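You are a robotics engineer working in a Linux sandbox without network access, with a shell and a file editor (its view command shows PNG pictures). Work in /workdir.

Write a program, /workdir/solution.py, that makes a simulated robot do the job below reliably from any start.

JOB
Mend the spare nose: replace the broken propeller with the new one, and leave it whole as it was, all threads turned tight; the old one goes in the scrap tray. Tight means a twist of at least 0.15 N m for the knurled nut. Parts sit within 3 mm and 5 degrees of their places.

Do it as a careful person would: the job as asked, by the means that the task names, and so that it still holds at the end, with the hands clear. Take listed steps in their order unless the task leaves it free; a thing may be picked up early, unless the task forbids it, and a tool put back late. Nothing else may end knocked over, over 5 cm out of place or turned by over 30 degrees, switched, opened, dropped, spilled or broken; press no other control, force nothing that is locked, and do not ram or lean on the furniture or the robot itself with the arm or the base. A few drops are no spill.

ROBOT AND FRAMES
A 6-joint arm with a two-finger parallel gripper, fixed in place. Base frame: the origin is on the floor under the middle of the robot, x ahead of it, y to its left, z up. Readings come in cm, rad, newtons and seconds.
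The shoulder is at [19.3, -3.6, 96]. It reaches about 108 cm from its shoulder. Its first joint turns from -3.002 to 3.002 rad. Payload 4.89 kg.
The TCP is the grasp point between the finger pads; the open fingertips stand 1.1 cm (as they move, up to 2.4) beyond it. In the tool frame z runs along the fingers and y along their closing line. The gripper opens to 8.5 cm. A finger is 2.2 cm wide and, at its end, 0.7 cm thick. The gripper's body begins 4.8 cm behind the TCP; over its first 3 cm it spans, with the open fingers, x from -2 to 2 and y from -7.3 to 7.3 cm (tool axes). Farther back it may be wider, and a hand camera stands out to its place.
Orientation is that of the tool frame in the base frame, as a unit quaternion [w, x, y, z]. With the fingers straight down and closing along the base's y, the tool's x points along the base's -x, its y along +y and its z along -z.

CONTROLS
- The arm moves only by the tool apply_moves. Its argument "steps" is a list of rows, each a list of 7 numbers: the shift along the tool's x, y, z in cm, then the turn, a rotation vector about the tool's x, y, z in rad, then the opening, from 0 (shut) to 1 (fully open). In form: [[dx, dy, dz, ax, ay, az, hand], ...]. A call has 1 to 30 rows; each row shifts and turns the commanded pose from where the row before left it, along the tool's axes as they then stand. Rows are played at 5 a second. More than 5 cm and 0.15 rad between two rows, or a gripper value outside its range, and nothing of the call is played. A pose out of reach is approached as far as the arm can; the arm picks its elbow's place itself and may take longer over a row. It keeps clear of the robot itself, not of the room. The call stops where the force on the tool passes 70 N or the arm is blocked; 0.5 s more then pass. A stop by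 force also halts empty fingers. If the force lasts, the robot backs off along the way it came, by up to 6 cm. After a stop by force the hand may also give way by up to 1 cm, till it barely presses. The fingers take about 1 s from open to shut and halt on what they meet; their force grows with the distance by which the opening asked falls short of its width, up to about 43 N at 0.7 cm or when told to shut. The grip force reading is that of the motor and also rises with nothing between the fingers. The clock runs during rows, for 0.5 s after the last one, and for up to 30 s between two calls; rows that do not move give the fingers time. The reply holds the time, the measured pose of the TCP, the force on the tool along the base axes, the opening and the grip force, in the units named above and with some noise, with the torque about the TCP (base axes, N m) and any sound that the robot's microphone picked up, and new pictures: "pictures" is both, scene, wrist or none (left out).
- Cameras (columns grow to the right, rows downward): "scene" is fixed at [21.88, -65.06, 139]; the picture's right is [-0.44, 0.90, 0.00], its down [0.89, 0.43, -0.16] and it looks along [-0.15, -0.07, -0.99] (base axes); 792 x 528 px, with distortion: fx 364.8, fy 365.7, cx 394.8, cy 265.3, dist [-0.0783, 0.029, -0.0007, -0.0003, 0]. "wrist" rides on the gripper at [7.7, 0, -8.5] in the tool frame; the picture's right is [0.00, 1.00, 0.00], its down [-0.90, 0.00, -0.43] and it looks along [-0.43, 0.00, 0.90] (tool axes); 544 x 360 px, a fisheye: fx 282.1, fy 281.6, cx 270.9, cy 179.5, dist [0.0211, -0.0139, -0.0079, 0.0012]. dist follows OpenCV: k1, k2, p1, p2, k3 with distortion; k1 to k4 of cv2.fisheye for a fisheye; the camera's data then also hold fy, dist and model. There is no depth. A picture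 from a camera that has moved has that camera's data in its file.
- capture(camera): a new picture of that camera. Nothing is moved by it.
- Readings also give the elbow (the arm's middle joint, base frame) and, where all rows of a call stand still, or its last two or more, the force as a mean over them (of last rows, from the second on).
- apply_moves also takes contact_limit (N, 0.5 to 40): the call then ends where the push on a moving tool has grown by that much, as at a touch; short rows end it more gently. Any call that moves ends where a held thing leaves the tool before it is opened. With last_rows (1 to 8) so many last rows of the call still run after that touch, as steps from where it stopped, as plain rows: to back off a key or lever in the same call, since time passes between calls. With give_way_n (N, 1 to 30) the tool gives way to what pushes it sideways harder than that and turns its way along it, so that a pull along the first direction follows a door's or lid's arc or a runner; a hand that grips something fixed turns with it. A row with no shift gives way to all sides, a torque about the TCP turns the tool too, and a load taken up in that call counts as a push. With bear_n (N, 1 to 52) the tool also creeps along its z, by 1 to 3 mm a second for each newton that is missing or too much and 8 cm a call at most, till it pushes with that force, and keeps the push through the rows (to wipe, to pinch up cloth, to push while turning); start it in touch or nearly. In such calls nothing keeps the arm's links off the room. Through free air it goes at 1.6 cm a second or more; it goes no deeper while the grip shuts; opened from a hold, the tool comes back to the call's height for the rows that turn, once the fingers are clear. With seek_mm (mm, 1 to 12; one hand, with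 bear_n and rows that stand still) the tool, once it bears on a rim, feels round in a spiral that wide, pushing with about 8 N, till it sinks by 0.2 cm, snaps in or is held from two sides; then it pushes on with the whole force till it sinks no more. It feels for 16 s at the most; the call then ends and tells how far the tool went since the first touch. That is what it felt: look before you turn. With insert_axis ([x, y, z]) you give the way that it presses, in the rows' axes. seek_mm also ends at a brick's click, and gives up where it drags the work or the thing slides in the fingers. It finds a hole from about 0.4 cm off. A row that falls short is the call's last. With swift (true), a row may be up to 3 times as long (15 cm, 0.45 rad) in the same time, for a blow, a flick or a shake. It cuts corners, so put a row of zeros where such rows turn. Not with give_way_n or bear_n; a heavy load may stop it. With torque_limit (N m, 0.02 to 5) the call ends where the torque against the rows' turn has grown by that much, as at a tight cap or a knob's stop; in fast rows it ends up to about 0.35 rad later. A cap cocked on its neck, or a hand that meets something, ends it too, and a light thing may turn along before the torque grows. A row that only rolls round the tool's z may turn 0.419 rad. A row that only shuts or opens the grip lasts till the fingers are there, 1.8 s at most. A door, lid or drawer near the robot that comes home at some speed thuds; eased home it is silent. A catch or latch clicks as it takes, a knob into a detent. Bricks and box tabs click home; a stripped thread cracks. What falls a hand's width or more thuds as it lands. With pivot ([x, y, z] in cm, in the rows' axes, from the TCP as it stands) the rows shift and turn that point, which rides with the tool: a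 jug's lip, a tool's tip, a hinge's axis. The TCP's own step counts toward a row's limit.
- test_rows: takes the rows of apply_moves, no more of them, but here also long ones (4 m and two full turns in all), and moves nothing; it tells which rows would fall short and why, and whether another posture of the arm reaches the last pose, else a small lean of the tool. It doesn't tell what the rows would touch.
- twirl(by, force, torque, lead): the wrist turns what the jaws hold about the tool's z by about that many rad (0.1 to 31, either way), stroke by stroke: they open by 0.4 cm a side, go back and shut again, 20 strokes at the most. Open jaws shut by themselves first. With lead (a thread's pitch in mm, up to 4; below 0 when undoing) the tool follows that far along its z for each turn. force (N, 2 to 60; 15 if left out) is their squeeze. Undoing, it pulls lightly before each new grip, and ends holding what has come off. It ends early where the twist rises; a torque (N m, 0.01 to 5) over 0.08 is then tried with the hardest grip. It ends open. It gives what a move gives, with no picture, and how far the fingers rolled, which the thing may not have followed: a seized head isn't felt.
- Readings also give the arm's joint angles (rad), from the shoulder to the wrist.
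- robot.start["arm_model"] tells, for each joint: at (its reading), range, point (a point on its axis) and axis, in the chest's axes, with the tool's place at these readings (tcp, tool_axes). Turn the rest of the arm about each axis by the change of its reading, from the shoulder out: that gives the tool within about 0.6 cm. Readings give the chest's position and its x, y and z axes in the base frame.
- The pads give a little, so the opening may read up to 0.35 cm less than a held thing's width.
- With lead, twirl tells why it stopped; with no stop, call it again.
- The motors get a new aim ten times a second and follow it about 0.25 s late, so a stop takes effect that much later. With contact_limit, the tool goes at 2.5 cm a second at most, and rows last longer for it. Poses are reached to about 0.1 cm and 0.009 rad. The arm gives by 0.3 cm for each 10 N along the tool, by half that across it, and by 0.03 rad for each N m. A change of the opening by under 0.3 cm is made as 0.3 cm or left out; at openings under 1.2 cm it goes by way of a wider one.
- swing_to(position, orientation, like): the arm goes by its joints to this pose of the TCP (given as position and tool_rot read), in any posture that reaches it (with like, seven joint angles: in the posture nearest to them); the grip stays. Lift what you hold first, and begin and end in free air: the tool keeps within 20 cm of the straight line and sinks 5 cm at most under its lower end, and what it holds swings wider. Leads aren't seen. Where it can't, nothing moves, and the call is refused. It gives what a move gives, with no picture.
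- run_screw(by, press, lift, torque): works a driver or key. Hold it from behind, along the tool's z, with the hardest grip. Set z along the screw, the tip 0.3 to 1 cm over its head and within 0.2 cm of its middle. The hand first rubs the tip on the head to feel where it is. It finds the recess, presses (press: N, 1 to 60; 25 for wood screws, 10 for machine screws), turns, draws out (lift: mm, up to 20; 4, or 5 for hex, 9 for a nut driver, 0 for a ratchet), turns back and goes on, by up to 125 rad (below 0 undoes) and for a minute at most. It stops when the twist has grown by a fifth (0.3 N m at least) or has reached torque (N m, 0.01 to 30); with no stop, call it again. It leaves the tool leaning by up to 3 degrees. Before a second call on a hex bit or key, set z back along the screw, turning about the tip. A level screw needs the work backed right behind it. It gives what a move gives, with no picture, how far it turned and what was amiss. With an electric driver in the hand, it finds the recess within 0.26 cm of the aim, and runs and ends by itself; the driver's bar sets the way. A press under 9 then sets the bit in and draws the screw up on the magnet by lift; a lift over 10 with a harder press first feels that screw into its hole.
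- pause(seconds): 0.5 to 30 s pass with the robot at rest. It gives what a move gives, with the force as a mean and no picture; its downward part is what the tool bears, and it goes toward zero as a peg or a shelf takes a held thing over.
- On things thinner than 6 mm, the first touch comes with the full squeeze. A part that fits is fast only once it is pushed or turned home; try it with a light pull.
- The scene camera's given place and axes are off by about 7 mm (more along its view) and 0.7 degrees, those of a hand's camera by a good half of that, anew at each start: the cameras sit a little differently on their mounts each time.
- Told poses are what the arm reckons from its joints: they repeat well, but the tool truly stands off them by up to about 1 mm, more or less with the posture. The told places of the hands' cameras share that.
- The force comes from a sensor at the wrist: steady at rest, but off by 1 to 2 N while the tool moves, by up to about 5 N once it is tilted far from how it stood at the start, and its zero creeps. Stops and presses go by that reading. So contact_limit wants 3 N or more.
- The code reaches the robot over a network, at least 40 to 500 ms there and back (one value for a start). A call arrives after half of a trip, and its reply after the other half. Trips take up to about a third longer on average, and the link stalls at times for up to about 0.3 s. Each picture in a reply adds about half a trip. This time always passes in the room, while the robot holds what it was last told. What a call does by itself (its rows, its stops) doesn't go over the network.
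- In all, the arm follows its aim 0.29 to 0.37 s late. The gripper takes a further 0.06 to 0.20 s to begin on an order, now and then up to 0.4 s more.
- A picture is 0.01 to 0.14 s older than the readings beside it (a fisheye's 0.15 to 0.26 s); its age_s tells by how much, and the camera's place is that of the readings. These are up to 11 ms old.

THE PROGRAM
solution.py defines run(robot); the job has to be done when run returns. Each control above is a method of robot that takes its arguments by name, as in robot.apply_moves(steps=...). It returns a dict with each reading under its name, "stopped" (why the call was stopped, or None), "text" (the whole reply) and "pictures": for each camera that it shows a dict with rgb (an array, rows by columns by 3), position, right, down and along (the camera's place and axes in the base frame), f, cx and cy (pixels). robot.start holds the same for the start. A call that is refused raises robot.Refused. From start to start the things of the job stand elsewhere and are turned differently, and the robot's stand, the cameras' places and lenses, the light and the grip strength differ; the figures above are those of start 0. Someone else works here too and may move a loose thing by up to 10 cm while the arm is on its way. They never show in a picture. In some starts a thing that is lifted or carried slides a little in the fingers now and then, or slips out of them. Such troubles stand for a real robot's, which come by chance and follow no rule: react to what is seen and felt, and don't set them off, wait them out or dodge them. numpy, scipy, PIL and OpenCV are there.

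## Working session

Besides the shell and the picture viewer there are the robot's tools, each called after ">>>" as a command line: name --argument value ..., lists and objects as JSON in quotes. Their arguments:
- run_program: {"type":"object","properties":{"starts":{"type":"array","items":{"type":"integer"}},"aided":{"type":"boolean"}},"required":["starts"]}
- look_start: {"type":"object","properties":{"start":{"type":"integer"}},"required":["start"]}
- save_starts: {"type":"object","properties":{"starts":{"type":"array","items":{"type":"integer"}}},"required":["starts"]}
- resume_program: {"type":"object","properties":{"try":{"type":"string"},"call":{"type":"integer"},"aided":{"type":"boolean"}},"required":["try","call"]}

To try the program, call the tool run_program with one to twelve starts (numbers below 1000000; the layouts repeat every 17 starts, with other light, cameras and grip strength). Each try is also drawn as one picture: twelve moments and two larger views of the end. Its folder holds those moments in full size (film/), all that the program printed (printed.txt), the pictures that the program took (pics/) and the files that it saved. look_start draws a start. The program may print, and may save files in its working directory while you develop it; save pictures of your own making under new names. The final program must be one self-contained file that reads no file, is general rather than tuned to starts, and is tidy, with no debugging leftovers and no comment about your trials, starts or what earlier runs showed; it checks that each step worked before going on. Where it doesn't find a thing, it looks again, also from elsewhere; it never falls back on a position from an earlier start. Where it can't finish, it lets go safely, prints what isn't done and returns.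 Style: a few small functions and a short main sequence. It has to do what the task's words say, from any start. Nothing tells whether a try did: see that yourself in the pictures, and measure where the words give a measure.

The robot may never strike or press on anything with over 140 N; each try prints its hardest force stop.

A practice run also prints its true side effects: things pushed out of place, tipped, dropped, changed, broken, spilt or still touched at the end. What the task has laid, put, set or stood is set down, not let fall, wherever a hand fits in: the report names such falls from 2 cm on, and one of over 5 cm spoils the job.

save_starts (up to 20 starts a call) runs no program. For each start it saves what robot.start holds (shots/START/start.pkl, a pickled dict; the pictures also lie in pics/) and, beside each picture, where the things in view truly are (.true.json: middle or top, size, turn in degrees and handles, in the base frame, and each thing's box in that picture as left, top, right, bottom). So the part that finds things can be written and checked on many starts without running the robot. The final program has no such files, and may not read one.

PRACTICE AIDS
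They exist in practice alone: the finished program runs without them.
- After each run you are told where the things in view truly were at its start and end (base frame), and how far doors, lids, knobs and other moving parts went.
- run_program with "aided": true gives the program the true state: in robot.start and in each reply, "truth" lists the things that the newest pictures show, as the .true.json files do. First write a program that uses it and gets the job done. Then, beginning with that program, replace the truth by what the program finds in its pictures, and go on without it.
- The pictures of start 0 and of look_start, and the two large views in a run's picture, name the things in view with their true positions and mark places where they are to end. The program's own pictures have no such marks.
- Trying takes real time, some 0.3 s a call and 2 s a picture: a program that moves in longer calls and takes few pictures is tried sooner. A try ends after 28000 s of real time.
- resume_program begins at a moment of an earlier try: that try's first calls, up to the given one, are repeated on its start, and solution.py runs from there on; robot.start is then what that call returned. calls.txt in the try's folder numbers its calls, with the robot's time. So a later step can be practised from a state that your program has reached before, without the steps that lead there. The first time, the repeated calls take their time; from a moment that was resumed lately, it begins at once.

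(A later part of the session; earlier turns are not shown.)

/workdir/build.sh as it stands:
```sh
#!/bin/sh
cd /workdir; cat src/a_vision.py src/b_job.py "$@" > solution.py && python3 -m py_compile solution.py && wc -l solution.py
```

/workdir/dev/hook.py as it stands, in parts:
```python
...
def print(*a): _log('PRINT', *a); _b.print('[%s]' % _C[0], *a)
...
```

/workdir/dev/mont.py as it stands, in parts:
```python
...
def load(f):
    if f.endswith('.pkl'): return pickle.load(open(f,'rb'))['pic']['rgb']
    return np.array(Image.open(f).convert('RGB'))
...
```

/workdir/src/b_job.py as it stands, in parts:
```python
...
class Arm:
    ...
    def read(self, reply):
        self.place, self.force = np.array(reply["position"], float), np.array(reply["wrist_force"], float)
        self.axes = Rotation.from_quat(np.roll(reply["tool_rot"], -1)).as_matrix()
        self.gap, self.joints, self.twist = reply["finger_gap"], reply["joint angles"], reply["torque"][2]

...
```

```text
truly, at the start (base frame, cm): new propeller middle [31.0, -67.8, 76.5], turned -45.0 degrees; spinner cone middle [24.0, -82.0, 86.8], turned -135.0 degrees; broken propeller middle [23.0, -82.9, 83.9], turned -135.0 degrees; scrap tray top [4.9, -90.6, 74.4], turned -124.0 degrees
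truly, at the end (base frame, cm): new propeller middle [24.0, -82.0, 83.9], turned -135.0 degrees; thick washer middle [23.9, -82.0, 84.7], turned -135.0 degrees; knurled nut middle [16.2, -69.4, 75.3], turned 45.0 degrees; spinner cone middle [9.4, -76.2, 77.1], turned -134.0 degrees; broken propeller middle [4.3, -90.3, 74.9], turned -33.0 degrees; scrap tray top [4.9, -90.6, 74.4], turned -124.0 degrees; scrap tray middle [4.9, -90.6, 75.3], turned -124.0 degrees; red tape gun middle [40.8, -58.6, 76.9], turned -43.0 degrees; propeller leaflet middle [32.6, -105.7, 87.3], turned -146.0 degrees
truly, parts that move: brown carton right top flap turns from 90 (shut) to 0 (open) degrees: -0 at the start, -0 to -0 on the way, -0 at the end; brown carton right wall turns from 90 (shut) to 0 (open) degrees: 2 at the start, 2 to 2 on the way, 2 at the end; brown carton right bottom flap turns from 90 (shut) to 0 (open) degrees: -0 at the start, -0 to -0 on the way, -0 at the end; brown carton back wall turns from 90 (shut) to 0 (open) degrees: 178 at the start, 178 to 178 on the way, 178 at the end; brown carton back top flap turns from 90 (shut) to 0 (open) degrees: 0 at the start, 0 to 0 on the way, 0 at the end; brown carton back bottom flap turns from 90 (shut) to 0 (open) degrees: 0 at the start, 0 to 0 on the way, 0 at the end
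Traceback (most recent call last):
AttributeError: 'Shape' object has no attribute 'ndim'

During handling of the above exception, another exception occurred:

Traceback (most recent call last):
  File "solution.py", line 1064, in run
    def run(robot): _run(_Spy(robot))
                    ~~~~^^^^^^^^^^^^^
  File "solution.py", line 1017, in run
    step(job, *arguments)
    ~~~~^^^^^^^^^^^^^^^^^
  File "solution.py", line 859, in move
    if take(job, part, tried) or (arm.held and put in (park, scrap)):
       ~~~~^^^^^^^^^^^^^^^^^^
  File "solution.py", line 828, in take
    if part in SHAPES and seen.views and stand_up(job, part, seen, tried):
                                         ~~~~~~~~^^^^^^^^^^^^^^^^^^^^^^^^
  File "solution.py", line 805, in stand_up
    base, heading, tilt = fit_shape(seen.views, shape, seen.foot + part.mark * UP)
                          ~~~~~~~~~^^^^^^^^^^^^^^^^^^^^^^^^^^^^^^^^^^^^^^^^^^^^^^^
  File "solution.py", line 1051, in g
    _log(name.upper(), *[x.name if isinstance(x, Part) else np.array(x) if isinstance(x, tuple) else getattr(x, '__name__', x) for x in a[1:] if isinstance(x, Part) or not isinstance(x, (list, View, Sighting, product)) and np.ndim(x) < 2], k or '')
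                                                                                                                                                                                                                               ~~~~~~~^^^
ValueError: setting an array element with a sequence. The requested array has an inhomogeneous shape after 1 dimensions. The detected shape was (8,) + inhomogeneous part.

start 335: the program crashed; ended at 533 s after 197 calls; force stops 0; side effects: none; picture: runs/061_start335/film.png
truly, at the start (base frame, cm): new propeller middle [59.9, -31.0, 76.5], turned 0.0 degrees; spinner cone middle [64.9, -46.0, 86.8], turned -90.0 degrees; broken propeller middle [64.9, -47.4, 83.9], turned -90.0 degrees; scrap tray top [58.2, -65.8, 74.4], turned -84.0 degrees
truly, at the end (base frame, cm): new propeller middle [64.9, -46.0, 83.9], turned -90.0 degrees; thick washer middle [64.9, -46.0, 84.7], turned -90.0 degrees; knurled nut middle [50.4, -42.7, 75.3], turned 89.0 degrees; spinner cone middle [50.3, -52.2, 77.1], turned -90.0 degrees; broken propeller middle [57.2, -66.3, 74.9], turned 6.0 degrees; scrap tray top [58.2, -65.8, 74.4], turned -84.0 degrees; scrap tray middle [58.2, -65.8, 75.3], turned -84.0 degrees; red tape gun middle [60.3, -17.6, 76.9], turned 2.0 degrees; propeller leaflet middle [88.3, -51.5, 87.3], turned -80.0 degrees
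truly, parts that move: brown carton right wall turns from 90 (shut) to 0 (open) degrees: 2 at the start, 2 to 2 on the way, 2 at the end; brown carton right top flap turns from 90 (shut) to 0 (open) degrees: -0 at the start, -0 to -0 on the way, -0 at the end; brown carton right bottom flap turns from 90 (shut) to 0 (open) degrees: -0 at the start, -0 to -0 on the way, -0 at the end; brown carton back wall turns from 90 (shut) to 0 (open) degrees: 178 at the start, 178 to 178 on the way, 178 at the end; brown carton back top flap turns from 90 (shut) to 0 (open) degrees: 0 at the start, 0 to 0 on the way, 0 at the end; brown carton back bottom flap turns from 90 (shut) to 0 (open) degrees: 0 at the start, 0 to 0 on the way, 0 at the end
Traceback (most recent call last):
AttributeError: 'Shape' object has no attribute 'ndim'

During handling of the above exception, another exception occurred:

Traceback (most recent call last):
  File "solution.py", line 1064, in run
    def run(robot): _run(_Spy(robot))
                    ~~~~^^^^^^^^^^^^^
  File "solution.py", line 1017, in run
    step(job, *arguments)
    ~~~~^^^^^^^^^^^^^^^^^
  File "solution.py", line 859, in move
    if take(job, part, tried) or (arm.held and put in (park, scrap)):
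       ~~~~^^^^^^^^^^^^^^^^^^
  File "solution.py", line 828, in take
    if part in SHAPES and seen.views and stand_up(job, part, seen, tried):
                                         ~~~~~~~~^^^^^^^^^^^^^^^^^^^^^^^^
  File "solution.py", line 805, in stand_up
    base, heading, tilt = fit_shape(seen.views, shape, seen.foot + part.mark * UP)
                          ~~~~~~~~~^^^^^^^^^^^^^^^^^^^^^^^^^^^^^^^^^^^^^^^^^^^^^^^
  File "solution.py", line 1051, in g
    _log(name.upper(), *[x.name if isinstance(x, Part) else np.array(x) if isinstance(x, tuple) else getattr(x, '__name__', x) for x in a[1:] if isinstance(x, Part) or not isinstance(x, (list, View, Sighting, product)) and np.ndim(x) < 2], k or '')
                                                                                                                                                                                                                               ~~~~~~~^^^
ValueError: setting an array element with a sequence. The requested array has an inhomogeneous shape after 1 dimensions. The detected shape was (8,) + inhomogeneous part.

start 336: the program crashed; ended at 553 s after 199 calls; force stops 0; side effects: none; picture: runs/061_start336/film.png
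truly, at the start (base frame, cm): new propeller middle [24.0, -60.7, 76.5], turned -45.0 degrees; spinner cone middle [16.9, -74.9, 86.8], turned -135.0 degrees; broken propeller middle [15.9, -75.8, 83.9], turned -135.0 degrees; scrap tray top [-2.5, -84.4, 74.4], turned -139.0 degrees; scrap tray middle [-2.5, -84.4, 75.3], turned -139.0 degrees
truly, at the end (base frame, cm): new propeller middle [16.9, -74.9, 83.9], turned -136.0 degrees; thick washer middle [16.9, -74.9, 84.7], turned -135.0 degrees; knurled nut middle [9.1, -62.2, 75.3], turned 45.0 degrees; spinner cone middle [2.3, -69.1, 77.1], turned -135.0 degrees; broken propeller middle [-3.2, -84.0, 74.9], turned -49.0 degrees; scrap tray top [-2.5, -84.4, 74.4], turned -139.0 degrees; scrap tray middle [-2.5, -84.4, 75.3], turned -139.0 degrees; red tape gun middle [33.7, -51.5, 76.9], turned -43.0 degrees; propeller leaflet middle [26.5, -100.0, 87.3], turned -135.0 degrees
truly, parts that move: brown carton right wall turns from 90 (shut) to 0 (open) degrees: 2 at the start, 2 to 2 on the way, 2 at the end; brown carton right top flap turns from 90 (shut) to 0 (open) degrees: -0 at the start, -0 to -0 on the way, -0 at the end; brown carton right bottom flap turns from 90 (shut) to 0 (open) degrees: -0 at the start, -0 to -0 on the way, -0 at the end; brown carton back wall turns from 90 (shut) to 0 (open) degrees: 178 at the start, 178 to 178 on the way, 178 at the end; brown carton back top flap turns from 90 (shut) to 0 (open) degrees: 0 at the start, 0 to 0 on the way, 0 at the end; brown carton back bottom flap turns from 90 (shut) to 0 (open) degrees: 0 at the start, 0 to 0 on the way, 0 at the end
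Traceback (most recent call last):
AttributeError: 'Shape' object has no attribute 'ndim'

During handling of the above exception, another exception occurred:

Traceback (most recent call last):
  File "solution.py", line 1064, in run
    def run(robot): _run(_Spy(robot))
                    ~~~~^^^^^^^^^^^^^
  File "solution.py", line 1017, in run
    step(job, *arguments)
    ~~~~^^^^^^^^^^^^^^^^^
  File "solution.py", line 859, in move
    if take(job, part, tried) or (arm.held and put in (park, scrap)):
       ~~~~^^^^^^^^^^^^^^^^^^
  File "solution.py", line 828, in take
    if part in SHAPES and seen.views and stand_up(job, part, seen, tried):
                                         ~~~~~~~~^^^^^^^^^^^^^^^^^^^^^^^^
  File "solution.py", line 805, in stand_up
    base, heading, tilt = fit_shape(seen.views, shape, seen.foot + part.mark * UP)
                          ~~~~~~~~~^^^^^^^^^^^^^^^^^^^^^^^^^^^^^^^^^^^^^^^^^^^^^^^
  File "solution.py", line 1051, in g
    _log(name.upper(), *[x.name if isinstance(x, Part) else np.array(x) if isinstance(x, tuple) else getattr(x, '__name__', x) for x in a[1:] if isinstance(x, Part) or not isinstance(x, (list, View, Sighting, product)) and np.ndim(x) < 2], k or '')
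                                                                                                                                                                                                                               ~~~~~~~^^^
ValueError: setting an array element with a sequence. The requested array has an inhomogeneous shape after 1 dimensions. The detected shape was (8,) + inhomogeneous part.

start 337: the program crashed; ended at 546 s after 216 calls; force stops 0; side effects: none; picture: runs/061_start337/film.png
truly, at the start (base frame, cm): new propeller middle [27.5, -64.3, 76.5], turned -45.0 degrees; spinner cone middle [20.4, -78.4, 86.8], turned -135.0 degrees; broken propeller middle [19.5, -79.4, 83.9], turned -135.0 degrees; scrap tray top [13.5, -91.9, 74.4], turned -131.0 degrees; red tape gun middle [37.2, -55.0, 76.9], turned -43.0 degrees
truly, at the end (base frame, cm): new propeller middle [20.5, -78.5, 83.9], turned -135.0 degrees; thick washer middle [20.5, -78.4, 84.7], turned -135.0 degrees; knurled nut middle [12.5, -65.9, 75.3], turned 45.0 degrees; spinner cone middle [5.9, -72.7, 77.1], turned -135.0 degrees; broken propeller middle [12.9, -91.8, 74.9], turned -41.0 degrees; scrap tray top [13.5, -91.9, 74.4], turned -131.0 degrees; scrap tray middle [13.5, -91.9, 75.3], turned -131.0 degrees; red tape gun middle [37.2, -55.0, 76.9], turned -43.0 degrees
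truly, parts that move: brown carton right wall turns from 90 (shut) to 0 (open) degrees: 2 at the start, 2 to 2 on the way, 2 at the end; brown carton right bottom flap turns from 90 (shut) to 0 (open) degrees: -0 at the start, -0 to -0 on the way, -0 at the end; brown carton back wall turns from 90 (shut) to 0 (open) degrees: 178 at the start, 178 to 178 on the way, 178 at the end; brown carton back bottom flap turns from 90 (shut) to 0 (open) degrees: 0 at the start, 0 to 0 on the way, 0 at the end; brown carton right top flap turns from 90 (shut) to 0 (open) degrees: -0 at the start, -0 to -0 on the way, -0 at the end; brown carton back top flap turns from 90 (shut) to 0 (open) degrees: 0 at the start, 0 to 0 on the way, 0 at the end
Traceback (most recent call last):
AttributeError: 'Shape' object has no attribute 'ndim'

During handling of the above exception, another exception occurred:

Traceback (most recent call last):
  File "solution.py", line 1064, in run
    def run(robot): _run(_Spy(robot))
                    ~~~~^^^^^^^^^^^^^
  File "solution.py", line 1017, in run
    step(job, *arguments)
    ~~~~^^^^^^^^^^^^^^^^^
  File "solution.py", line 859, in move
    if take(job, part, tried) or (arm.held and put in (park, scrap)):
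       ~~~~^^^^^^^^^^^^^^^^^^
  File "solution.py", line 828, in take
    if part in SHAPES and seen.views and stand_up(job, part, seen, tried):
                                         ~~~~~~~~^^^^^^^^^^^^^^^^^^^^^^^^
  File "solution.py", line 805, in stand_up
    base, heading, tilt = fit_shape(seen.views, shape, seen.foot + part.mark * UP)
                          ~~~~~~~~~^^^^^^^^^^^^^^^^^^^^^^^^^^^^^^^^^^^^^^^^^^^^^^^
  File "solution.py", line 1051, in g
    _log(name.upper(), *[x.name if isinstance(x, Part) else np.array(x) if isinstance(x, tuple) else getattr(x, '__name__', x) for x in a[1:] if isinstance(x, Part) or not isinstance(x, (list, View, Sighting, product)) and np.ndim(x) < 2], k or '')
                                                                                                                                                                                                                               ~~~~~~~^^^
ValueError: setting an array element with a sequence. The requested array has an inhomogeneous shape after 1 dimensions. The detected shape was (8,) + inhomogeneous part.

start 338: the program crashed; ended at 592 s after 259 calls; force stops 0; side effects: none; picture: runs/061_start338/film.png
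truly, at the start (base frame, cm): new propeller middle [27.5, -71.3, 76.5], turned -45.0 degrees; spinner cone middle [20.4, -85.5, 86.8], turned -135.0 degrees; broken propeller middle [19.5, -86.4, 83.9], turned -135.0 degrees; scrap tray top [6.9, -97.5, 74.4], turned -130.0 degrees; red tape gun middle [37.2, -62.1, 76.9], turned -43.0 degrees
truly, at the end (base frame, cm): new propeller middle [20.4, -85.5, 83.9], turned -135.0 degrees; thick washer middle [20.4, -85.4, 84.7], turned -135.0 degrees; knurled nut middle [12.5, -72.8, 75.3], turned -135.0 degrees; spinner cone middle [5.8, -79.5, 77.1], turned -135.0 degrees; broken propeller middle [6.3, -97.3, 74.9], turned -39.0 degrees; scrap tray top [6.9, -97.5, 74.4], turned -130.0 degrees; scrap tray middle [6.9, -97.5, 75.3], turned -130.0 degrees; red tape gun middle [37.2, -62.1, 76.9], turned -43.0 degrees
truly, parts that move: brown carton right wall turns from 90 (shut) to 0 (open) degrees: 2 at the start, 2 to 2 on the way, 2 at the end; brown carton right top flap turns from 90 (shut) to 0 (open) degrees: -0 at the start, -0 to -0 on the way, -0 at the end; brown carton right bottom flap turns from 90 (shut) to 0 (open) degrees: -0 at the start, -0 to -0 on the way, -0 at the end; brown carton back wall turns from 90 (shut) to 0 (open) degrees: 178 at the start, 178 to 178 on the way, 178 at the end; brown carton back top flap turns from 90 (shut) to 0 (open) degrees: 0 at the start, 0 to 0 on the way, 0 at the end; brown carton back bottom flap turns from 90 (shut) to 0 (open) degrees: 0 at the start, 0 to 0 on the way, 0 at the end
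Traceback (most recent call last):
AttributeError: 'Shape' object has no attribute 'ndim'

During handling of the above exception, another exception occurred:

Traceback (most recent call last):
  File "solution.py", line 1064, in run
    def run(robot): _run(_Spy(robot))
                    ~~~~^^^^^^^^^^^^^
  File "solution.py", line 1017, in run
    step(job, *arguments)
    ~~~~^^^^^^^^^^^^^^^^^
  File "solution.py", line 859, in move
    if take(job, part, tried) or (arm.held and put in (park, scrap)):
       ~~~~^^^^^^^^^^^^^^^^^^
  File "solution.py", line 828, in take
    if part in SHAPES and seen.views and stand_up(job, part, seen, tried):
                                         ~~~~~~~~^^^^^^^^^^^^^^^^^^^^^^^^
  File "solution.py", line 805, in stand_up
    base, heading, tilt = fit_shape(seen.views, shape, seen.foot + part.mark * UP)
                          ~~~~~~~~~^^^^^^^^^^^^^^^^^^^^^^^^^^^^^^^^^^^^^^^^^^^^^^^
  File "solution.py", line 1051, in g
    _log(name.upper(), *[x.name if isinstance(x, Part) else np.array(x) if isinstance(x, tuple) else getattr(x, '__name__', x) for x in a[1:] if isinstance(x, Part) or not isinstance(x, (list, View, Sighting, product)) and np.ndim(x) < 2], k or '')
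                                                                                                                                                                                                                               ~~~~~~~^^^
ValueError: setting an array element with a sequence. The requested array has an inhomogeneous shape after 1 dimensions. The detected shape was (8,) + inhomogeneous part.

start 339: the program crashed; ended at 545 s after 169 calls; force stops 0; side effects: none; picture: runs/061_start339/film.png
truly, at the start (base frame, cm): new propeller middle [54.9, -26.0, 76.5], turned 0.0 degrees; spinner cone middle [59.9, -41.0, 86.8], turned -90.0 degrees; broken propeller middle [59.9, -42.3, 83.9], turned -90.0 degrees; scrap tray top [51.4, -59.2, 74.4], turned -97.0 degrees; red tape gun middle [55.3, -12.6, 76.9], turned 2.0 degrees
truly, at the end (base frame, cm): new propeller middle [59.9, -41.0, 83.9], turned -90.0 degrees; thick washer middle [59.9, -41.0, 84.7], turned -90.0 degrees; knurled nut middle [45.4, -37.6, 75.3], turned 90.0 degrees; spinner cone middle [45.4, -47.1, 77.1], turned -90.0 degrees; broken propeller middle [50.8, -59.5, 74.9], turned -6.0 degrees; scrap tray top [51.4, -59.2, 74.4], turned -97.0 degrees; scrap tray middle [51.4, -59.2, 75.3], turned -97.0 degrees; red tape gun middle [55.3, -12.6, 76.9], turned 2.0 degrees; propeller leaflet middle [81.1, -44.9, 87.3], turned -83.0 degrees
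truly, parts that move: brown carton right top flap turns from 90 (shut) to 0 (open) degrees: -0 at the start, -0 to -0 on the way, -0 at the end; brown carton right wall turns from 90 (shut) to 0 (open) degrees: 2 at the start, 2 to 2 on the way, 2 at the end; brown carton right bottom flap turns from 90 (shut) to 0 (open) degrees: -0 at the start, -0 to -0 on the way, -0 at the end; brown carton back wall turns from 90 (shut) to 0 (open) degrees: 178 at the start, 178 to 178 on the way, 178 at the end; brown carton back top flap turns from 90 (shut) to 0 (open) degrees: 0 at the start, 0 to 0 on the way, 0 at the end; brown carton back bottom flap turns from 90 (shut) to 0 (open) degrees: 0 at the start, 0 to 0 on the way, 0 at the end
Traceback (most recent call last):
AttributeError: 'Shape' object has no attribute 'ndim'

During handling of the above exception, another exception occurred:

Traceback (most recent call last):
  File "solution.py", line 1064, in run
    def run(robot): _run(_Spy(robot))
                    ~~~~^^^^^^^^^^^^^
  File "solution.py", line 1017, in run
    step(job, *arguments)
    ~~~~^^^^^^^^^^^^^^^^^
  File "solution.py", line 859, in move
    if take(job, part, tried) or (arm.held and put in (park, scrap)):
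       ~~~~^^^^^^^^^^^^^^^^^^
  File "solution.py", line 828, in take
    if part in SHAPES and seen.views and stand_up(job, part, seen, tried):
                                         ~~~~~~~~^^^^^^^^^^^^^^^^^^^^^^^^
  File "solution.py", line 805, in stand_up
    base, heading, tilt = fit_shape(seen.views, shape, seen.foot + part.mark * UP)
                          ~~~~~~~~~^^^^^^^^^^^^^^^^^^^^^^^^^^^^^^^^^^^^^^^^^^^^^^^
  File "solution.py", line 1051, in g
    _log(name.upper(), *[x.name if isinstance(x, Part) else np.array(x) if isinstance(x, tuple) else getattr(x, '__name__', x) for x in a[1:] if isinstance(x, Part) or not isinstance(x, (list, View, Sighting, product)) and np.ndim(x) < 2], k or '')
                                                                                                                                                                                                                               ~~~~~~~^^^
ValueError: setting an array element with a sequence. The requested array has an inhomogeneous shape after 1 dimensions. The detected shape was (8,) + inhomogeneous part.

start 340: the program crashed; ended at 631 s after 202 calls; force stops 0; side effects: none; picture: runs/061_start340/film.png
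truly, at the start (base frame, cm): new propeller middle [27.5, -64.3, 76.5], turned -45.0 degrees; spinner cone middle [20.4, -78.4, 86.8], turned -135.0 degrees; broken propeller middle [19.5, -79.4, 83.9], turned -135.0 degrees; scrap tray top [1.0, -84.6, 74.4], turned -109.0 degrees; brown carton back bottom flap middle [45.1, -32.0, 75.0], turned to 0.0 degrees (shut 90.0, open 0.0); red tape gun middle [37.2, -55.0, 76.9], turned -43.0 degrees; brown carton back wall middle [50.7, -37.6, 75.0], turned to 178.0 degrees (shut 90.0, open 0.0); brown carton right top flap middle [54.0, -44.8, 74.4], turned to -0.0 degrees (shut 90.0, open 0.0); brown carton back top flap middle [56.3, -43.2, 75.0], turned to 0.0 degrees (shut 90.0, open 0.0); brown carton front bottom flap middle [54.6, -22.4, 74.2], turned to 0.0 degrees (shut 90.0, open 0.0); brown carton left bottom flap middle [56.8, -20.8, 74.8], turned to 0.0 degrees (shut 90.0, open 0.0)
truly, at the end (base frame, cm): new propeller middle [20.4, -78.5, 83.9], turned -135.0 degrees; thick washer middle [20.5, -78.4, 84.7], turned -135.0 degrees; knurled nut middle [12.5, -65.7, 75.3], turned 45.0 degrees; spinner cone middle [5.8, -72.5, 77.1], turned -135.0 degrees; broken propeller middle [0.0, -84.5, 74.9], turned -19.0 degrees; scrap tray top [1.0, -84.6, 74.4], turned -109.0 degrees; scrap tray middle [1.0, -84.6, 75.3], turned -109.0 degrees; red tape gun middle [37.2, -55.0, 76.9], turned -43.0 degrees; propeller leaflet middle [34.4, -102.2, 87.3], turned -154.0 degrees
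truly, parts that move: brown carton back bottom flap turns from 90 (shut) to 0 (open) degrees: 0 at the start, 0 to 0 on the way, 0 at the end; brown carton back wall turns from 90 (shut) to 0 (open) degrees: 178 at the start, 178 to 178 on the way, 178 at the end; brown carton right top flap turns from 90 (shut) to 0 (open) degrees: -0 at the start, -0 to -0 on the way, -0 at the end; brown carton back top flap turns from 90 (shut) to 0 (open) degrees: 0 at the start, 0 to 0 on the way, 0 at the end; brown carton front bottom flap turns from 90 (shut) to 0 (open) degrees: 0 at the start, 0 to 0 on the way, 0 at the end; brown carton left bottom flap turns from 90 (shut) to 0 (open) degrees: 0 at the start, 0 to 0 on the way, 0 at the end; brown carton right wall turns from 90 (shut) to 0 (open) degrees: 2 at the start, 2 to 2 on the way, 2 at the end; brown carton right bottom flap turns from 90 (shut) to 0 (open) degrees: -0 at the start, -0 to -0 on the way, -0 at the end
Traceback (most recent call last):
AttributeError: 'Shape' object has no attribute 'ndim'

During handling of the above exception, another exception occurred:

Traceback (most recent call last):
  File "solution.py", line 1064, in run
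    def run(robot): _run(_Spy(robot))
                    ~~~~^^^^^^^^^^^^^
  File "solution.py", line 1017, in run
    step(job, *arguments)
    ~~~~^^^^^^^^^^^^^^^^^
  File "solution.py", line 859, in move
    if take(job, part, tried) or (arm.held and put in (park, scrap)):
       ~~~~^^^^^^^^^^^^^^^^^^
  File "solution.py", line 828, in take
    if part in SHAPES and seen.views and stand_up(job, part, seen, tried):
                                         ~~~~~~~~^^^^^^^^^^^^^^^^^^^^^^^^
  File "solution.py", line 805, in stand_up
    base, heading, tilt = fit_shape(seen.views, shape, seen.foot + part.mark * UP)
                          ~~~~~~~~~^^^^^^^^^^^^^^^^^^^^^^^^^^^^^^^^^^^^^^^^^^^^^^^
  File "solution.py", line 1051, in g
    _log(name.upper(), *[x.name if isinstance(x, Part) else np.array(x) if isinstance(x, tuple) else getattr(x, '__name__', x) for x in a[1:] if isinstance(x, Part) or not isinstance(x, (list, View, Sighting, product)) and np.ndim(x) < 2], k or '')
                                                                                                                                                                                                                               ~~~~~~~^^^
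ValueError: setting an array element with a sequence. The requested array has an inhomogeneous shape after 1 dimensions. The detected shape was (8,) + inhomogeneous part.

start 341: the program crashed; ended at 572 s after 195 calls; force stops 0; side effects: none; picture: runs/061_start341/film.png
truly, at the start (base frame, cm): new propeller middle [31.0, -53.7, 76.5], turned -45.0 degrees; spinner cone middle [24.0, -67.8, 86.8], turned -135.0 degrees; broken propeller middle [23.0, -68.8, 83.9], turned -135.0 degrees; scrap tray top [9.8, -77.5, 74.4], turned -114.0 degrees
truly, at the end (base frame, cm): new propeller middle [24.0, -67.8, 83.9], turned -135.0 degrees; thick washer middle [24.0, -67.8, 84.7], turned -135.0 degrees; knurled nut middle [16.0, -55.1, 75.3], turned 45.0 degrees; spinner cone middle [9.2, -61.8, 77.1], turned -135.0 degrees; broken propeller middle [8.9, -77.5, 74.9], turned -22.0 degrees; scrap tray top [9.8, -77.5, 74.4], turned -114.0 degrees; scrap tray middle [9.8, -77.5, 75.3], turned -114.0 degrees; red tape gun middle [40.8, -44.4, 76.9], turned -43.0 degrees; propeller leaflet middle [43.2, -86.0, 87.3], turned -136.0 degrees
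truly, parts that move: brown carton right top flap turns from 90 (shut) to 0 (open) degrees: -0 at the start, -0 to -0 on the way, -0 at the end; brown carton right wall turns from 90 (shut) to 0 (open) degrees: 2 at the start, 2 to 2 on the way, 2 at the end; brown carton right bottom flap turns from 90 (shut) to 0 (open) degrees: -0 at the start, -0 to -0 on the way, -0 at the end; brown carton back wall turns from 90 (shut) to 0 (open) degrees: 178 at the start, 178 to 178 on the way, 178 at the end; brown carton back top flap turns from 90 (shut) to 0 (open) degrees: 0 at the start, 0 to 0 on the way, 0 at the end; brown carton back bottom flap turns from 90 (shut) to 0 (open) degrees: 0 at the start, 0 to 0 on the way, 0 at the end
Traceback (most recent call last):
AttributeError: 'Shape' object has no attribute 'ndim'

During handling of the above exception, another exception occurred:

Traceback (most recent call last):
  File "solution.py", line 1064, in run
    def run(robot): _run(_Spy(robot))
                    ~~~~^^^^^^^^^^^^^
  File "solution.py", line 1017, in run
    step(job, *arguments)
    ~~~~^^^^^^^^^^^^^^^^^
  File "solution.py", line 859, in move
    if take(job, part, tried) or (arm.held and put in (park, scrap)):
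       ~~~~^^^^^^^^^^^^^^^^^^
  File "solution.py", line 828, in take
    if part in SHAPES and seen.views and stand_up(job, part, seen, tried):
                                         ~~~~~~~~^^^^^^^^^^^^^^^^^^^^^^^^
  File "solution.py", line 805, in stand_up
    base, heading, tilt = fit_shape(seen.views, shape, seen.foot + part.mark * UP)
                          ~~~~~~~~~^^^^^^^^^^^^^^^^^^^^^^^^^^^^^^^^^^^^^^^^^^^^^^^
  File "solution.py", line 1051, in g
    _log(name.upper(), *[x.name if isinstance(x, Part) else np.array(x) if isinstance(x, tuple) else getattr(x, '__name__', x) for x in a[1:] if isinstance(x, Part) or not isinstance(x, (list, View, Sighting, product)) and np.ndim(x) < 2], k or '')
                                                                                                                                                                                                                               ~~~~~~~^^^
ValueError: setting an array element with a sequence. The requested array has an inhomogeneous shape after 1 dimensions. The detected shape was (8,) + inhomogeneous part.

start 342: the program crashed; ended at 598 s after 210 calls; force stops 0; side effects: none; picture: runs/061_start342/film.png
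truly, at the start (base frame, cm): new propeller middle [59.9, -31.0, 76.5], turned 0.0 degrees; spinner cone middle [64.9, -46.0, 86.8], turned -90.0 degrees; broken propeller middle [64.9, -47.3, 83.9], turned -90.0 degrees; scrap tray top [62.9, -69.5, 74.4], turned -90.0 degrees
truly, at the end (base frame, cm): new propeller middle [64.9, -46.0, 83.9], turned -90.0 degrees; thick washer middle [64.9, -45.9, 84.7], turned -90.0 degrees; knurled nut middle [50.4, -42.5, 75.3], turned 89.0 degrees; spinner cone middle [50.4, -52.1, 77.1], turned -90.0 degrees; broken propeller middle [62.1, -69.6, 74.9], turned 2.0 degrees; scrap tray top [62.9, -69.5, 74.4], turned -90.0 degrees; red tape gun middle [60.3, -17.6, 76.9], turned 2.0 degrees; scrap tray middle [62.9, -69.5, 75.3], turned -90.0 degrees; propeller leaflet middle [89.2, -51.0, 87.3], turned -95.0 degrees
truly, parts that move: brown carton right top flap turns from 90 (shut) to 0 (open) degrees: -0 at the start, -0 to -0 on the way, -0 at the end; brown carton right wall turns from 90 (shut) to 0 (open) degrees: 2 at the start, 2 to 2 on the way, 2 at the end; brown carton right bottom flap turns from 90 (shut) to 0 (open) degrees: -0 at the start, -0 to -0 on the way, -0 at the end; brown carton back wall turns from 90 (shut) to 0 (open) degrees: 178 at the start, 178 to 178 on the way, 178 at the end; brown carton back top flap turns from 90 (shut) to 0 (open) degrees: 0 at the start, 0 to 0 on the way, 0 at the end; brown carton back bottom flap turns from 90 (shut) to 0 (open) degrees: 0 at the start, 0 to 0 on the way, 0 at the end
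Traceback (most recent call last):
AttributeError: 'Shape' object has no attribute 'ndim'

During handling of the above exception, another exception occurred:

Traceback (most recent call last):
  File "solution.py", line 1064, in run
    def run(robot): _run(_Spy(robot))
                    ~~~~^^^^^^^^^^^^^
  File "solution.py", line 1017, in run
    step(job, *arguments)
    ~~~~^^^^^^^^^^^^^^^^^
  File "solution.py", line 859, in move
    if take(job, part, tried) or (arm.held and put in (park, scrap)):
       ~~~~^^^^^^^^^^^^^^^^^^
  File "solution.py", line 828, in take
    if part in SHAPES and seen.views and stand_up(job, part, seen, tried):
                                         ~~~~~~~~^^^^^^^^^^^^^^^^^^^^^^^^
  File "solution.py", line 805, in stand_up
    base, heading, tilt = fit_shape(seen.views, shape, seen.foot + part.mark * UP)
                          ~~~~~~~~~^^^^^^^^^^^^^^^^^^^^^^^^^^^^^^^^^^^^^^^^^^^^^^^
  File "solution.py", line 1051, in g
    _log(name.upper(), *[x.name if isinstance(x, Part) else np.array(x) if isinstance(x, tuple) else getattr(x, '__name__', x) for x in a[1:] if isinstance(x, Part) or not isinstance(x, (list, View, Sighting, product)) and np.ndim(x) < 2], k or '')
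                                                                                                                                                                                                                               ~~~~~~~^^^
ValueError: setting an array element with a sequence. The requested array has an inhomogeneous shape after 1 dimensions. The detected shape was (8,) + inhomogeneous part.
```

```bash
cd /workdir; sed -i 's/not isinstance(x, (list, View, Sighting, product))/not isinstance(x, (list, View, Sighting, product, Shape))/' dev/hook.py; ./build.sh dev/hook.py; mkdir -p /tmp/t && cd /tmp/t && python3 - <<'E'
import pickle,runpy
g=runpy.run_path('/workdir/solution.py')
vs=[]
for k in (16,17):
    p=pickle.load(open(f'/workdir/runs/057_start319/{k:03d}.pkl','rb')); vs.append(g['View'](p['pic'],p['mount']))
print(g['fit_shape'](vs,g['SHAPES'][g['CONE']],g['np'].array([10.4,-69.76,75.62])))
E
```

```text
1064 solution.py
(array([ 11.17, -70.24,  77.01]), np.float64(-0.5840596146598349), 2.36)
```

>>> run_program --starts '[331,332,333,334,335,336,337,338]' --aided true

```text
start 331: the program ran to its end; ended at 936 s after 275 calls; force stops 0; side effects: none; picture: runs/062_start331/film.png
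truly, at the start (base frame, cm): new propeller middle [59.9, -31.0, 76.5], turned 0.0 degrees; spinner cone middle [64.9, -46.0, 86.8], turned -90.0 degrees; broken propeller middle [64.9, -47.4, 83.9], turned -90.0 degrees; scrap tray top [63.7, -67.8, 74.4], turned -89.0 degrees; brown carton back wall middle [57.4, 4.3, 75.0], turned to 178.0 degrees (shut 90.0, open 0.0); brown carton right wall middle [57.4, 1.5, 74.4], turned to 2.0 degrees (shut 90.0, open 0.0); red tape gun middle [60.3, -17.6, 76.9], turned 2.0 degrees; brown carton back bottom flap middle [49.5, 4.3, 75.0], turned to 0.0 degrees (shut 90.0, open 0.0); brown carton right bottom flap middle [49.9, 1.5, 74.4], turned to -0.0 degrees (shut 90.0, open 0.0); brown carton back top flap middle [65.3, 4.3, 75.0], turned to 0.0 degrees (shut 90.0, open 0.0); brown carton front bottom flap middle [49.5, 17.7, 74.2], turned to 0.0 degrees (shut 90.0, open 0.0); brown carton left wall middle [57.4, 20.5, 74.8], turned to 2.0 degrees (shut 90.0, open 0.0); brown carton front top flap middle [65.3, 17.7, 74.2], turned to 0.0 degrees (shut 90.0, open 0.0); brown carton left bottom flap middle [49.9, 20.5, 74.8], turned to 0.0 degrees (shut 90.0, open 0.0); brown carton left top flap middle [64.9, 20.5, 74.8], turned to 0.0 degrees (shut 90.0, open 0.0)
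truly, at the end (base frame, cm): new propeller middle [64.9, -46.0, 83.9], turned -90.0 degrees; spinner cone middle [64.9, -46.0, 86.8], turned -89.0 degrees; broken propeller middle [63.0, -68.3, 74.9], turned 1.0 degrees; scrap tray top [63.7, -67.8, 74.4], turned -89.0 degrees; red tape gun middle [60.3, -17.6, 76.9], turned 2.0 degrees
truly, parts that move: brown carton back wall turns from 90 (shut) to 0 (open) degrees: 178 at the start, 178 to 178 on the way, 178 at the end; brown carton right wall turns from 90 (shut) to 0 (open) degrees: 2 at the start, 2 to 2 on the way, 2 at the end; brown carton back bottom flap turns from 90 (shut) to 0 (open) degrees: 0 at the start, 0 to 0 on the way, 0 at the end; brown carton right bottom flap turns from 90 (shut) to 0 (open) degrees: -0 at the start, -0 to -0 on the way, -0 at the end; brown carton back top flap turns from 90 (shut) to 0 (open) degrees: 0 at the start, 0 to 0 on the way, 0 at the end; brown carton front bottom flap turns from 90 (shut) to 0 (open) degrees: 0 at the start, 0 to 0 on the way, 0 at the end; brown carton left wall turns from 90 (shut) to 0 (open) degrees: 2 at the start, 2 to 2 on the way, 2 at the end; brown carton front top flap turns from 90 (shut) to 0 (open) degrees: 0 at the start, 0 to 0 on the way, 0 at the end
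[272] The nose is mended.

start 332: the program ran to its end; ended at 853 s after 316 calls; force stops 0; side effects: none; picture: runs/062_start332/film.png
truly, at the start (base frame, cm): new propeller middle [27.5, -71.4, 76.5], turned -45.0 degrees; spinner cone middle [20.4, -85.5, 86.8], turned -135.0 degrees; broken propeller middle [19.5, -86.4, 83.9], turned -135.0 degrees; scrap tray top [1.2, -92.2, 74.4], turned -120.0 degrees
truly, at the end (base frame, cm): new propeller middle [20.4, -85.5, 83.9], turned -135.0 degrees; spinner cone middle [20.4, -85.5, 86.8], turned -135.0 degrees; broken propeller middle [0.1, -91.8, 74.9], turned -30.0 degrees; scrap tray top [1.2, -92.2, 74.4], turned -120.0 degrees; red tape gun middle [37.2, -62.1, 76.9], turned -43.0 degrees; scrap tray middle [1.2, -92.2, 75.3], turned -120.0 degrees
truly, parts that move: brown carton right top flap turns from 90 (shut) to 0 (open) degrees: -0 at the start, -0 to -0 on the way, -0 at the end; brown carton right wall turns from 90 (shut) to 0 (open) degrees: 2 at the start, 2 to 2 on the way, 2 at the end; brown carton right bottom flap turns from 90 (shut) to 0 (open) degrees: -0 at the start, -0 to -0 on the way, -0 at the end; brown carton back wall turns from 90 (shut) to 0 (open) degrees: 178 at the start, 178 to 178 on the way, 178 at the end; brown carton back bottom flap turns from 90 (shut) to 0 (open) degrees: 0 at the start, 0 to 0 on the way, 0 at the end; brown carton back top flap turns from 90 (shut) to 0 (open) degrees: 0 at the start, 0 to 0 on the way, 0 at the end
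[312] The nose is mended.

start 333: the program ran to its end; ended at 835 s after 262 calls; force stops 0; side effects: none; picture: runs/062_start333/film.png
truly, at the start (base frame, cm): new propeller middle [34.6, -57.2, 76.5], turned -45.0 degrees; spinner cone middle [27.5, -71.4, 86.8], turned -135.0 degrees; broken propeller middle [26.5, -72.3, 83.9], turned -135.0 degrees; scrap tray top [9.9, -75.3, 74.4], turned -144.0 degrees; red tape gun middle [44.3, -48.0, 76.9], turned -43.0 degrees; scrap tray middle [9.9, -75.3, 75.3], turned -144.0 degrees
truly, at the end (base frame, cm): new propeller middle [27.4, -71.4, 83.9], turned -135.0 degrees; spinner cone middle [27.5, -71.4, 86.8], turned -135.0 degrees; broken propeller middle [9.2, -74.8, 74.9], turned -52.0 degrees; scrap tray top [9.9, -75.3, 74.4], turned -144.0 degrees; red tape gun middle [44.3, -48.0, 76.9], turned -43.0 degrees; scrap tray middle [9.9, -75.3, 75.3], turned -144.0 degrees; propeller leaflet middle [49.0, -85.8, 87.3], turned -140.0 degrees
truly, parts that move: brown carton right wall turns from 90 (shut) to 0 (open) degrees: 2 at the start, 2 to 2 on the way, 2 at the end; brown carton right top flap turns from 90 (shut) to 0 (open) degrees: -0 at the start, -0 to -0 on the way, -0 at the end; brown carton right bottom flap turns from 90 (shut) to 0 (open) degrees: -0 at the start, -0 to -0 on the way, -0 at the end; brown carton back wall turns from 90 (shut) to 0 (open) degrees: 178 at the start, 178 to 178 on the way, 178 at the end; brown carton back top flap turns from 90 (shut) to 0 (open) degrees: 0 at the start, 0 to 0 on the way, 0 at the end; brown carton back bottom flap turns from 90 (shut) to 0 (open) degrees: 0 at the start, 0 to 0 on the way, 0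 at the end
[259] The nose is mended.

start 334: the program ran to its end; ended at 952 s after 341 calls; force stops 0; side effects: none; picture: runs/062_start334/film.png
truly, at the start (base frame, cm): new propeller middle [31.0, -67.8, 76.5], turned -45.0 degrees; spinner cone middle [24.0, -82.0, 86.8], turned -135.0 degrees; broken propeller middle [23.0, -82.9, 83.9], turned -135.0 degrees; scrap tray top [4.9, -90.6, 74.4], turned -124.0 degrees
truly, at the end (base frame, cm): new propeller middle [24.0, -81.9, 83.9], turned -136.0 degrees; spinner cone middle [24.0, -82.0, 86.8], turned -134.0 degrees; broken propeller middle [4.2, -90.3, 74.9], turned -33.0 degrees; red tape gun middle [40.8, -58.6, 76.9], turned -43.0 degrees; scrap tray middle [4.9, -90.6, 75.3], turned -124.0 degrees
truly, parts that move: brown carton right top flap turns from 90 (shut) to 0 (open) degrees: -0 at the start, -0 to -0 on the way, -0 at the end; brown carton right wall turns from 90 (shut) to 0 (open) degrees: 2 at the start, 2 to 2 on the way, 2 at the end; brown carton right bottom flap turns from 90 (shut) to 0 (open) degrees: -0 at the start, -0 to -0 on the way, -0 at the end; brown carton back wall turns from 90 (shut) to 0 (open) degrees: 178 at the start, 178 to 178 on the way, 178 at the end; brown carton back bottom flap turns from 90 (shut) to 0 (open) degrees: 0 at the start, 0 to 0 on the way, 0 at the end; brown carton back top flap turns from 90 (shut) to 0 (open) degrees: 0 at the start, 0 to 0 on the way, 0 at the end
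[123] washer: it slipped out of the fingers
[337] The nose is mended.

start 335: the program ran to its end; ended at 830 s after 271 calls; force stops 0; side effects: none; picture: runs/062_start335/film.png
truly, at the start (base frame, cm): new propeller middle [59.9, -31.0, 76.5], turned 0.0 degrees; spinner cone middle [64.9, -46.0, 86.8], turned -90.0 degrees; broken propeller middle [64.9, -47.4, 83.9], turned -90.0 degrees; scrap tray top [58.2, -65.8, 74.4], turned -84.0 degrees
truly, at the end (base frame, cm): new propeller middle [64.9, -46.0, 83.9], turned -90.0 degrees; spinner cone middle [64.9, -46.0, 86.8], turned -89.0 degrees; broken propeller middle [57.3, -66.2, 74.9], turned 6.0 degrees; scrap tray top [58.2, -65.8, 74.4], turned -84.0 degrees; red tape gun middle [60.3, -17.6, 76.9], turned 2.0 degrees; propeller leaflet middle [88.3, -51.5, 87.3], turned -80.0 degrees; scrap tray middle [58.2, -65.8, 75.3], turned -84.0 degrees
truly, parts that move: brown carton right top flap turns from 90 (shut) to 0 (open) degrees: -0 at the start, -0 to -0 on the way, -0 at the end; brown carton right wall turns from 90 (shut) to 0 (open) degrees: 2 at the start, 2 to 2 on the way, 2 at the end; brown carton right bottom flap turns from 90 (shut) to 0 (open) degrees: -0 at the start, -0 to -0 on the way, -0 at the end; brown carton back wall turns from 90 (shut) to 0 (open) degrees: 178 at the start, 178 to 178 on the way, 178 at the end; brown carton back top flap turns from 90 (shut) to 0 (open) degrees: 0 at the start, 0 to 0 on the way, 0 at the end; brown carton back bottom flap turns from 90 (shut) to 0 (open) degrees: 0 at the start, 0 to 0 on the way, 0 at the end
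[268] The nose is mended.

start 336: the program ran to its end; ended at 844 s after 265 calls; force stops 0; side effects: none; picture: runs/062_start336/film.png
truly, at the start (base frame, cm): new propeller middle [24.0, -60.7, 76.5], turned -45.0 degrees; spinner cone middle [16.9, -74.9, 86.8], turned -135.0 degrees; broken propeller middle [15.9, -75.8, 83.9], turned -135.0 degrees; scrap tray top [-2.5, -84.4, 74.4], turned -139.0 degrees; scrap tray middle [-2.5, -84.4, 75.3], turned -139.0 degrees
truly, at the end (base frame, cm): new propeller middle [16.8, -74.9, 83.9], turned -135.0 degrees; spinner cone middle [16.9, -74.9, 86.8], turned -135.0 degrees; broken propeller middle [-3.4, -84.1, 74.9], turned -50.0 degrees; scrap tray top [-2.5, -84.4, 74.4], turned -139.0 degrees; red tape gun middle [33.7, -51.5, 76.9], turned -43.0 degrees; scrap tray middle [-2.5, -84.4, 75.3], turned -139.0 degrees
truly, parts that move: brown carton right wall turns from 90 (shut) to 0 (open) degrees: 2 at the start, 2 to 2 on the way, 2 at the end; brown carton right top flap turns from 90 (shut) to 0 (open) degrees: -0 at the start, -0 to -0 on the way, -0 at the end; brown carton right bottom flap turns from 90 (shut) to 0 (open) degrees: -0 at the start, -0 to -0 on the way, -0 at the end; brown carton back wall turns from 90 (shut) to 0 (open) degrees: 178 at the start, 178 to 178 on the way, 178 at the end; brown carton back top flap turns from 90 (shut) to 0 (open) degrees: 0 at the start, 0 to 0 on the way, 0 at the end; brown carton back bottom flap turns from 90 (shut) to 0 (open) degrees: 0 at the start, 0 to 0 on the way, 0 at the end
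[262] The nose is mended.

start 337: the program ran to its end; ended at 851 s after 289 calls; force stops 0; side effects: none; picture: runs/062_start337/film.png
truly, at the start (base frame, cm): new propeller middle [27.5, -64.3, 76.5], turned -45.0 degrees; spinner cone middle [20.4, -78.4, 86.8], turned -135.0 degrees; broken propeller middle [19.5, -79.4, 83.9], turned -135.0 degrees; scrap tray top [13.5, -91.9, 74.4], turned -131.0 degrees; red tape gun middle [37.2, -55.0, 76.9], turned -43.0 degrees
truly, at the end (base frame, cm): new propeller middle [20.5, -78.4, 83.9], turned -135.0 degrees; spinner cone middle [20.4, -78.4, 86.8], turned -134.0 degrees; broken propeller middle [12.8, -91.8, 74.9], turned -41.0 degrees; scrap tray top [13.5, -91.9, 74.4], turned -131.0 degrees; red tape gun middle [37.2, -55.0, 76.9], turned -43.0 degrees; scrap tray middle [13.5, -91.9, 75.3], turned -131.0 degrees
truly, parts that move: brown carton right top flap turns from 90 (shut) to 0 (open) degrees: -0 at the start, -0 to -0 on the way, -0 at the end; brown carton right wall turns from 90 (shut) to 0 (open) degrees: 2 at the start, 2 to 2 on the way, 2 at the end; brown carton right bottom flap turns from 90 (shut) to 0 (open) degrees: -0 at the start, -0 to -0 on the way, -0 at the end; brown carton back wall turns from 90 (shut) to 0 (open) degrees: 178 at the start, 178 to 178 on the way, 178 at the end; brown carton back bottom flap turns from 90 (shut) to 0 (open) degrees: 0 at the start, 0 to 0 on the way, 0 at the end; brown carton back top flap turns from 90 (shut) to 0 (open) degrees: 0 at the start, 0 to 0 on the way, 0 at the end
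[286] The nose is mended.

start 338: the program ran to its end; ended at 865 s after 332 calls; force stops 0; side effects: none; picture: runs/062_start338/film.png
truly, at the start (base frame, cm): new propeller middle [27.5, -71.3, 76.5], turned -45.0 degrees; spinner cone middle [20.4, -85.5, 86.8], turned -135.0 degrees; broken propeller middle [19.5, -86.4, 83.9], turned -135.0 degrees; scrap tray top [6.9, -97.5, 74.4], turned -130.0 degrees; red tape gun middle [37.2, -62.1, 76.9], turned -43.0 degrees
truly, at the end (base frame, cm): new propeller middle [20.4, -85.5, 83.9], turned -135.0 degrees; spinner cone middle [20.4, -85.5, 86.8], turned -135.0 degrees; broken propeller middle [6.2, -97.1, 74.9], turned -39.0 degrees; scrap tray top [6.9, -97.5, 74.4], turned -130.0 degrees; red tape gun middle [37.2, -62.1, 76.9], turned -43.0 degrees; scrap tray middle [6.9, -97.5, 75.3], turned -130.0 degrees
truly, parts that move: brown carton right wall turns from 90 (shut) to 0 (open) degrees: 2 at the start, 2 to 2 on the way, 2 at the end; brown carton right top flap turns from 90 (shut) to 0 (open) degrees: -0 at the start, -0 to -0 on the way, -0 at the end; brown carton right bottom flap turns from 90 (shut) to 0 (open) degrees: -0 at the start, -0 to -0 on the way, -0 at the end; brown carton back wall turns from 90 (shut) to 0 (open) degrees: 178 at the start, 178 to 178 on the way, 178 at the end; brown carton back top flap turns from 90 (shut) to 0 (open) degrees: 0 at the start, 0 to 0 on the way, 0 at the end; brown carton back bottom flap turns from 90 (shut) to 0 (open) degrees: 0 at the start, 0 to 0 on the way, 0 at the end
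[328] The nose is mended.
```

View /workdir/runs/062_start335/film.png

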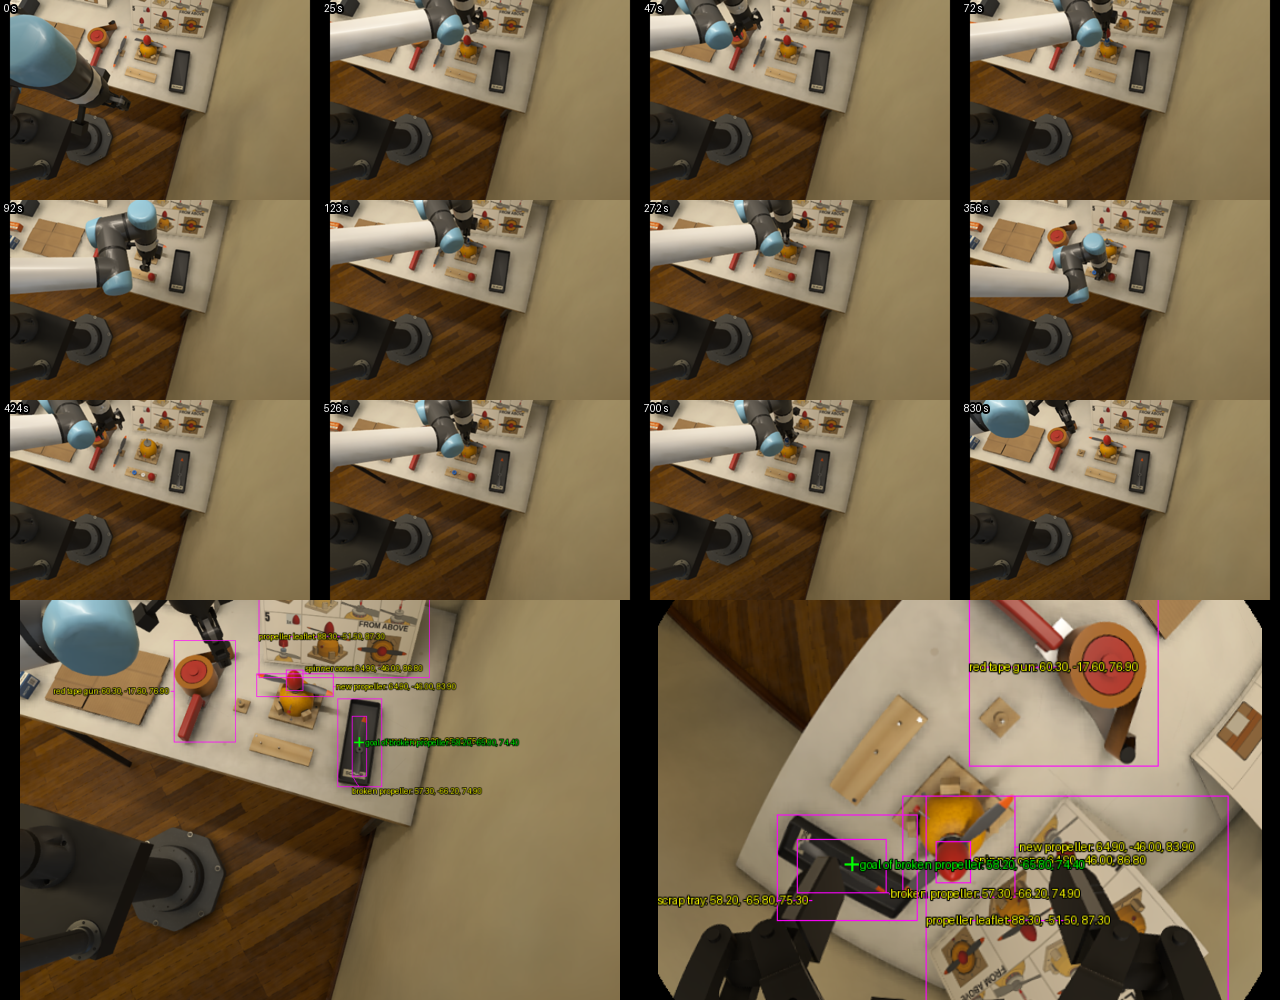

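```bash
cd /workdir; ls pics | head -40; ls /tmp/*.png | head -30; grep -n -i "twirl\|snap" runs/062_start335/log.txt | cut -c1-330
```

```text
/tmp/m0.png
/tmp/m1.png
/tmp/m2.png
/tmp/v.png
/tmp/z.png
81:  #77 twirl 196.0 [64.89, -46.08, 87.84] [0.1, -0.1, -0.4] -0.02 3.59 q7 -2.7 {'by': -25, 'force': 20, 'lead': -1} fingers rolled: -15.184 strokes: 6
82:  #78 twirl 271.9 [64.87, -45.94, 88.17] [0.7, -0.3, -0.1] -0.02 3.59 q7 -2.7 {'by': -25, 'force': 20, 'lead': -1} fingers rolled: -15.708 strokes: 6
83:  #79 twirl 303.1 [64.9, -45.91, 88.79] [0.7, -0.7, -0.7] -0.01 2.38 q7 -2.7 {'by': -25, 'force': 20, 'lead': -1} fingers rolled: -6.283 strokes: 3 stopped: it has come off its thread and is still held
229:  #217 twirl 638.7 [64.84, -45.98, 87.98] [0.5, -0.2, -0.1] -0.02 3.59 q7 2.6 {'by': 25, 'force': 20, 'lead': 1, 'torque': 0.3} fingers rolled: 17.628 strokes: 7
230:  #218 twirl 700.2 [64.92, -46.03, 87.74] [0.2, -0.3, 0.0] -0.03 3.59 q7 2.6 {'by': 25, 'force': 20, 'lead': 1, 'torque': 0.3} fingers rolled: 15.708 strokes: 6
231:  #219 twirl 735.0 [64.93, -45.97, 87.73] [0.4, -0.4, 0.2] -0.02 3.55 q7 -0.2 {'by': 25, 'force': 20, 'lead': 1, 'torque': 0.3} fingers rolled: 4.433 strokes: 4 stopped: the twist at the wrist rose to the torque asked for
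274:  #257 apply 808.5 [64.91, -45.87, 87.38] [-1.9, 4.7, 26.3] -0.03 4.02 q7 0.7 {'bear_n': 27} heard: snap
```

```bash
cd /workdir; python3 - <<'E'
import pickle,glob
exec(open('src/a_vision.py').read())
# rectify the leaflet from the pitched survey view
d='runs/062_start335'
best=None
for f in sorted(glob.glob(d+'/*.pkl')):
    p=pickle.load(open(f,'rb'))
    t=[x for x in p['truth'] or [] if 'propeller leaflet' in x['name']]
    if t and 'box' in t[0]:
        b=t[0]['box']; a=(b[2]-b[0])*(min(b[3],230)-b[1])
        if best is None or a>best[0]: best=(a,f,b)
print(best)
ims=[cv2.resize(pickle.load(open(f'{d}/{k:03d}.pkl','rb'))['pic']['rgb'],None,fx=2.4,fy=2.4,interpolation=cv2.INTER_CUBIC) for k in (6,)]
cv2.imwrite('/tmp/v.png',np.vstack(ims)[...,::-1])
E
```

```text
None
```

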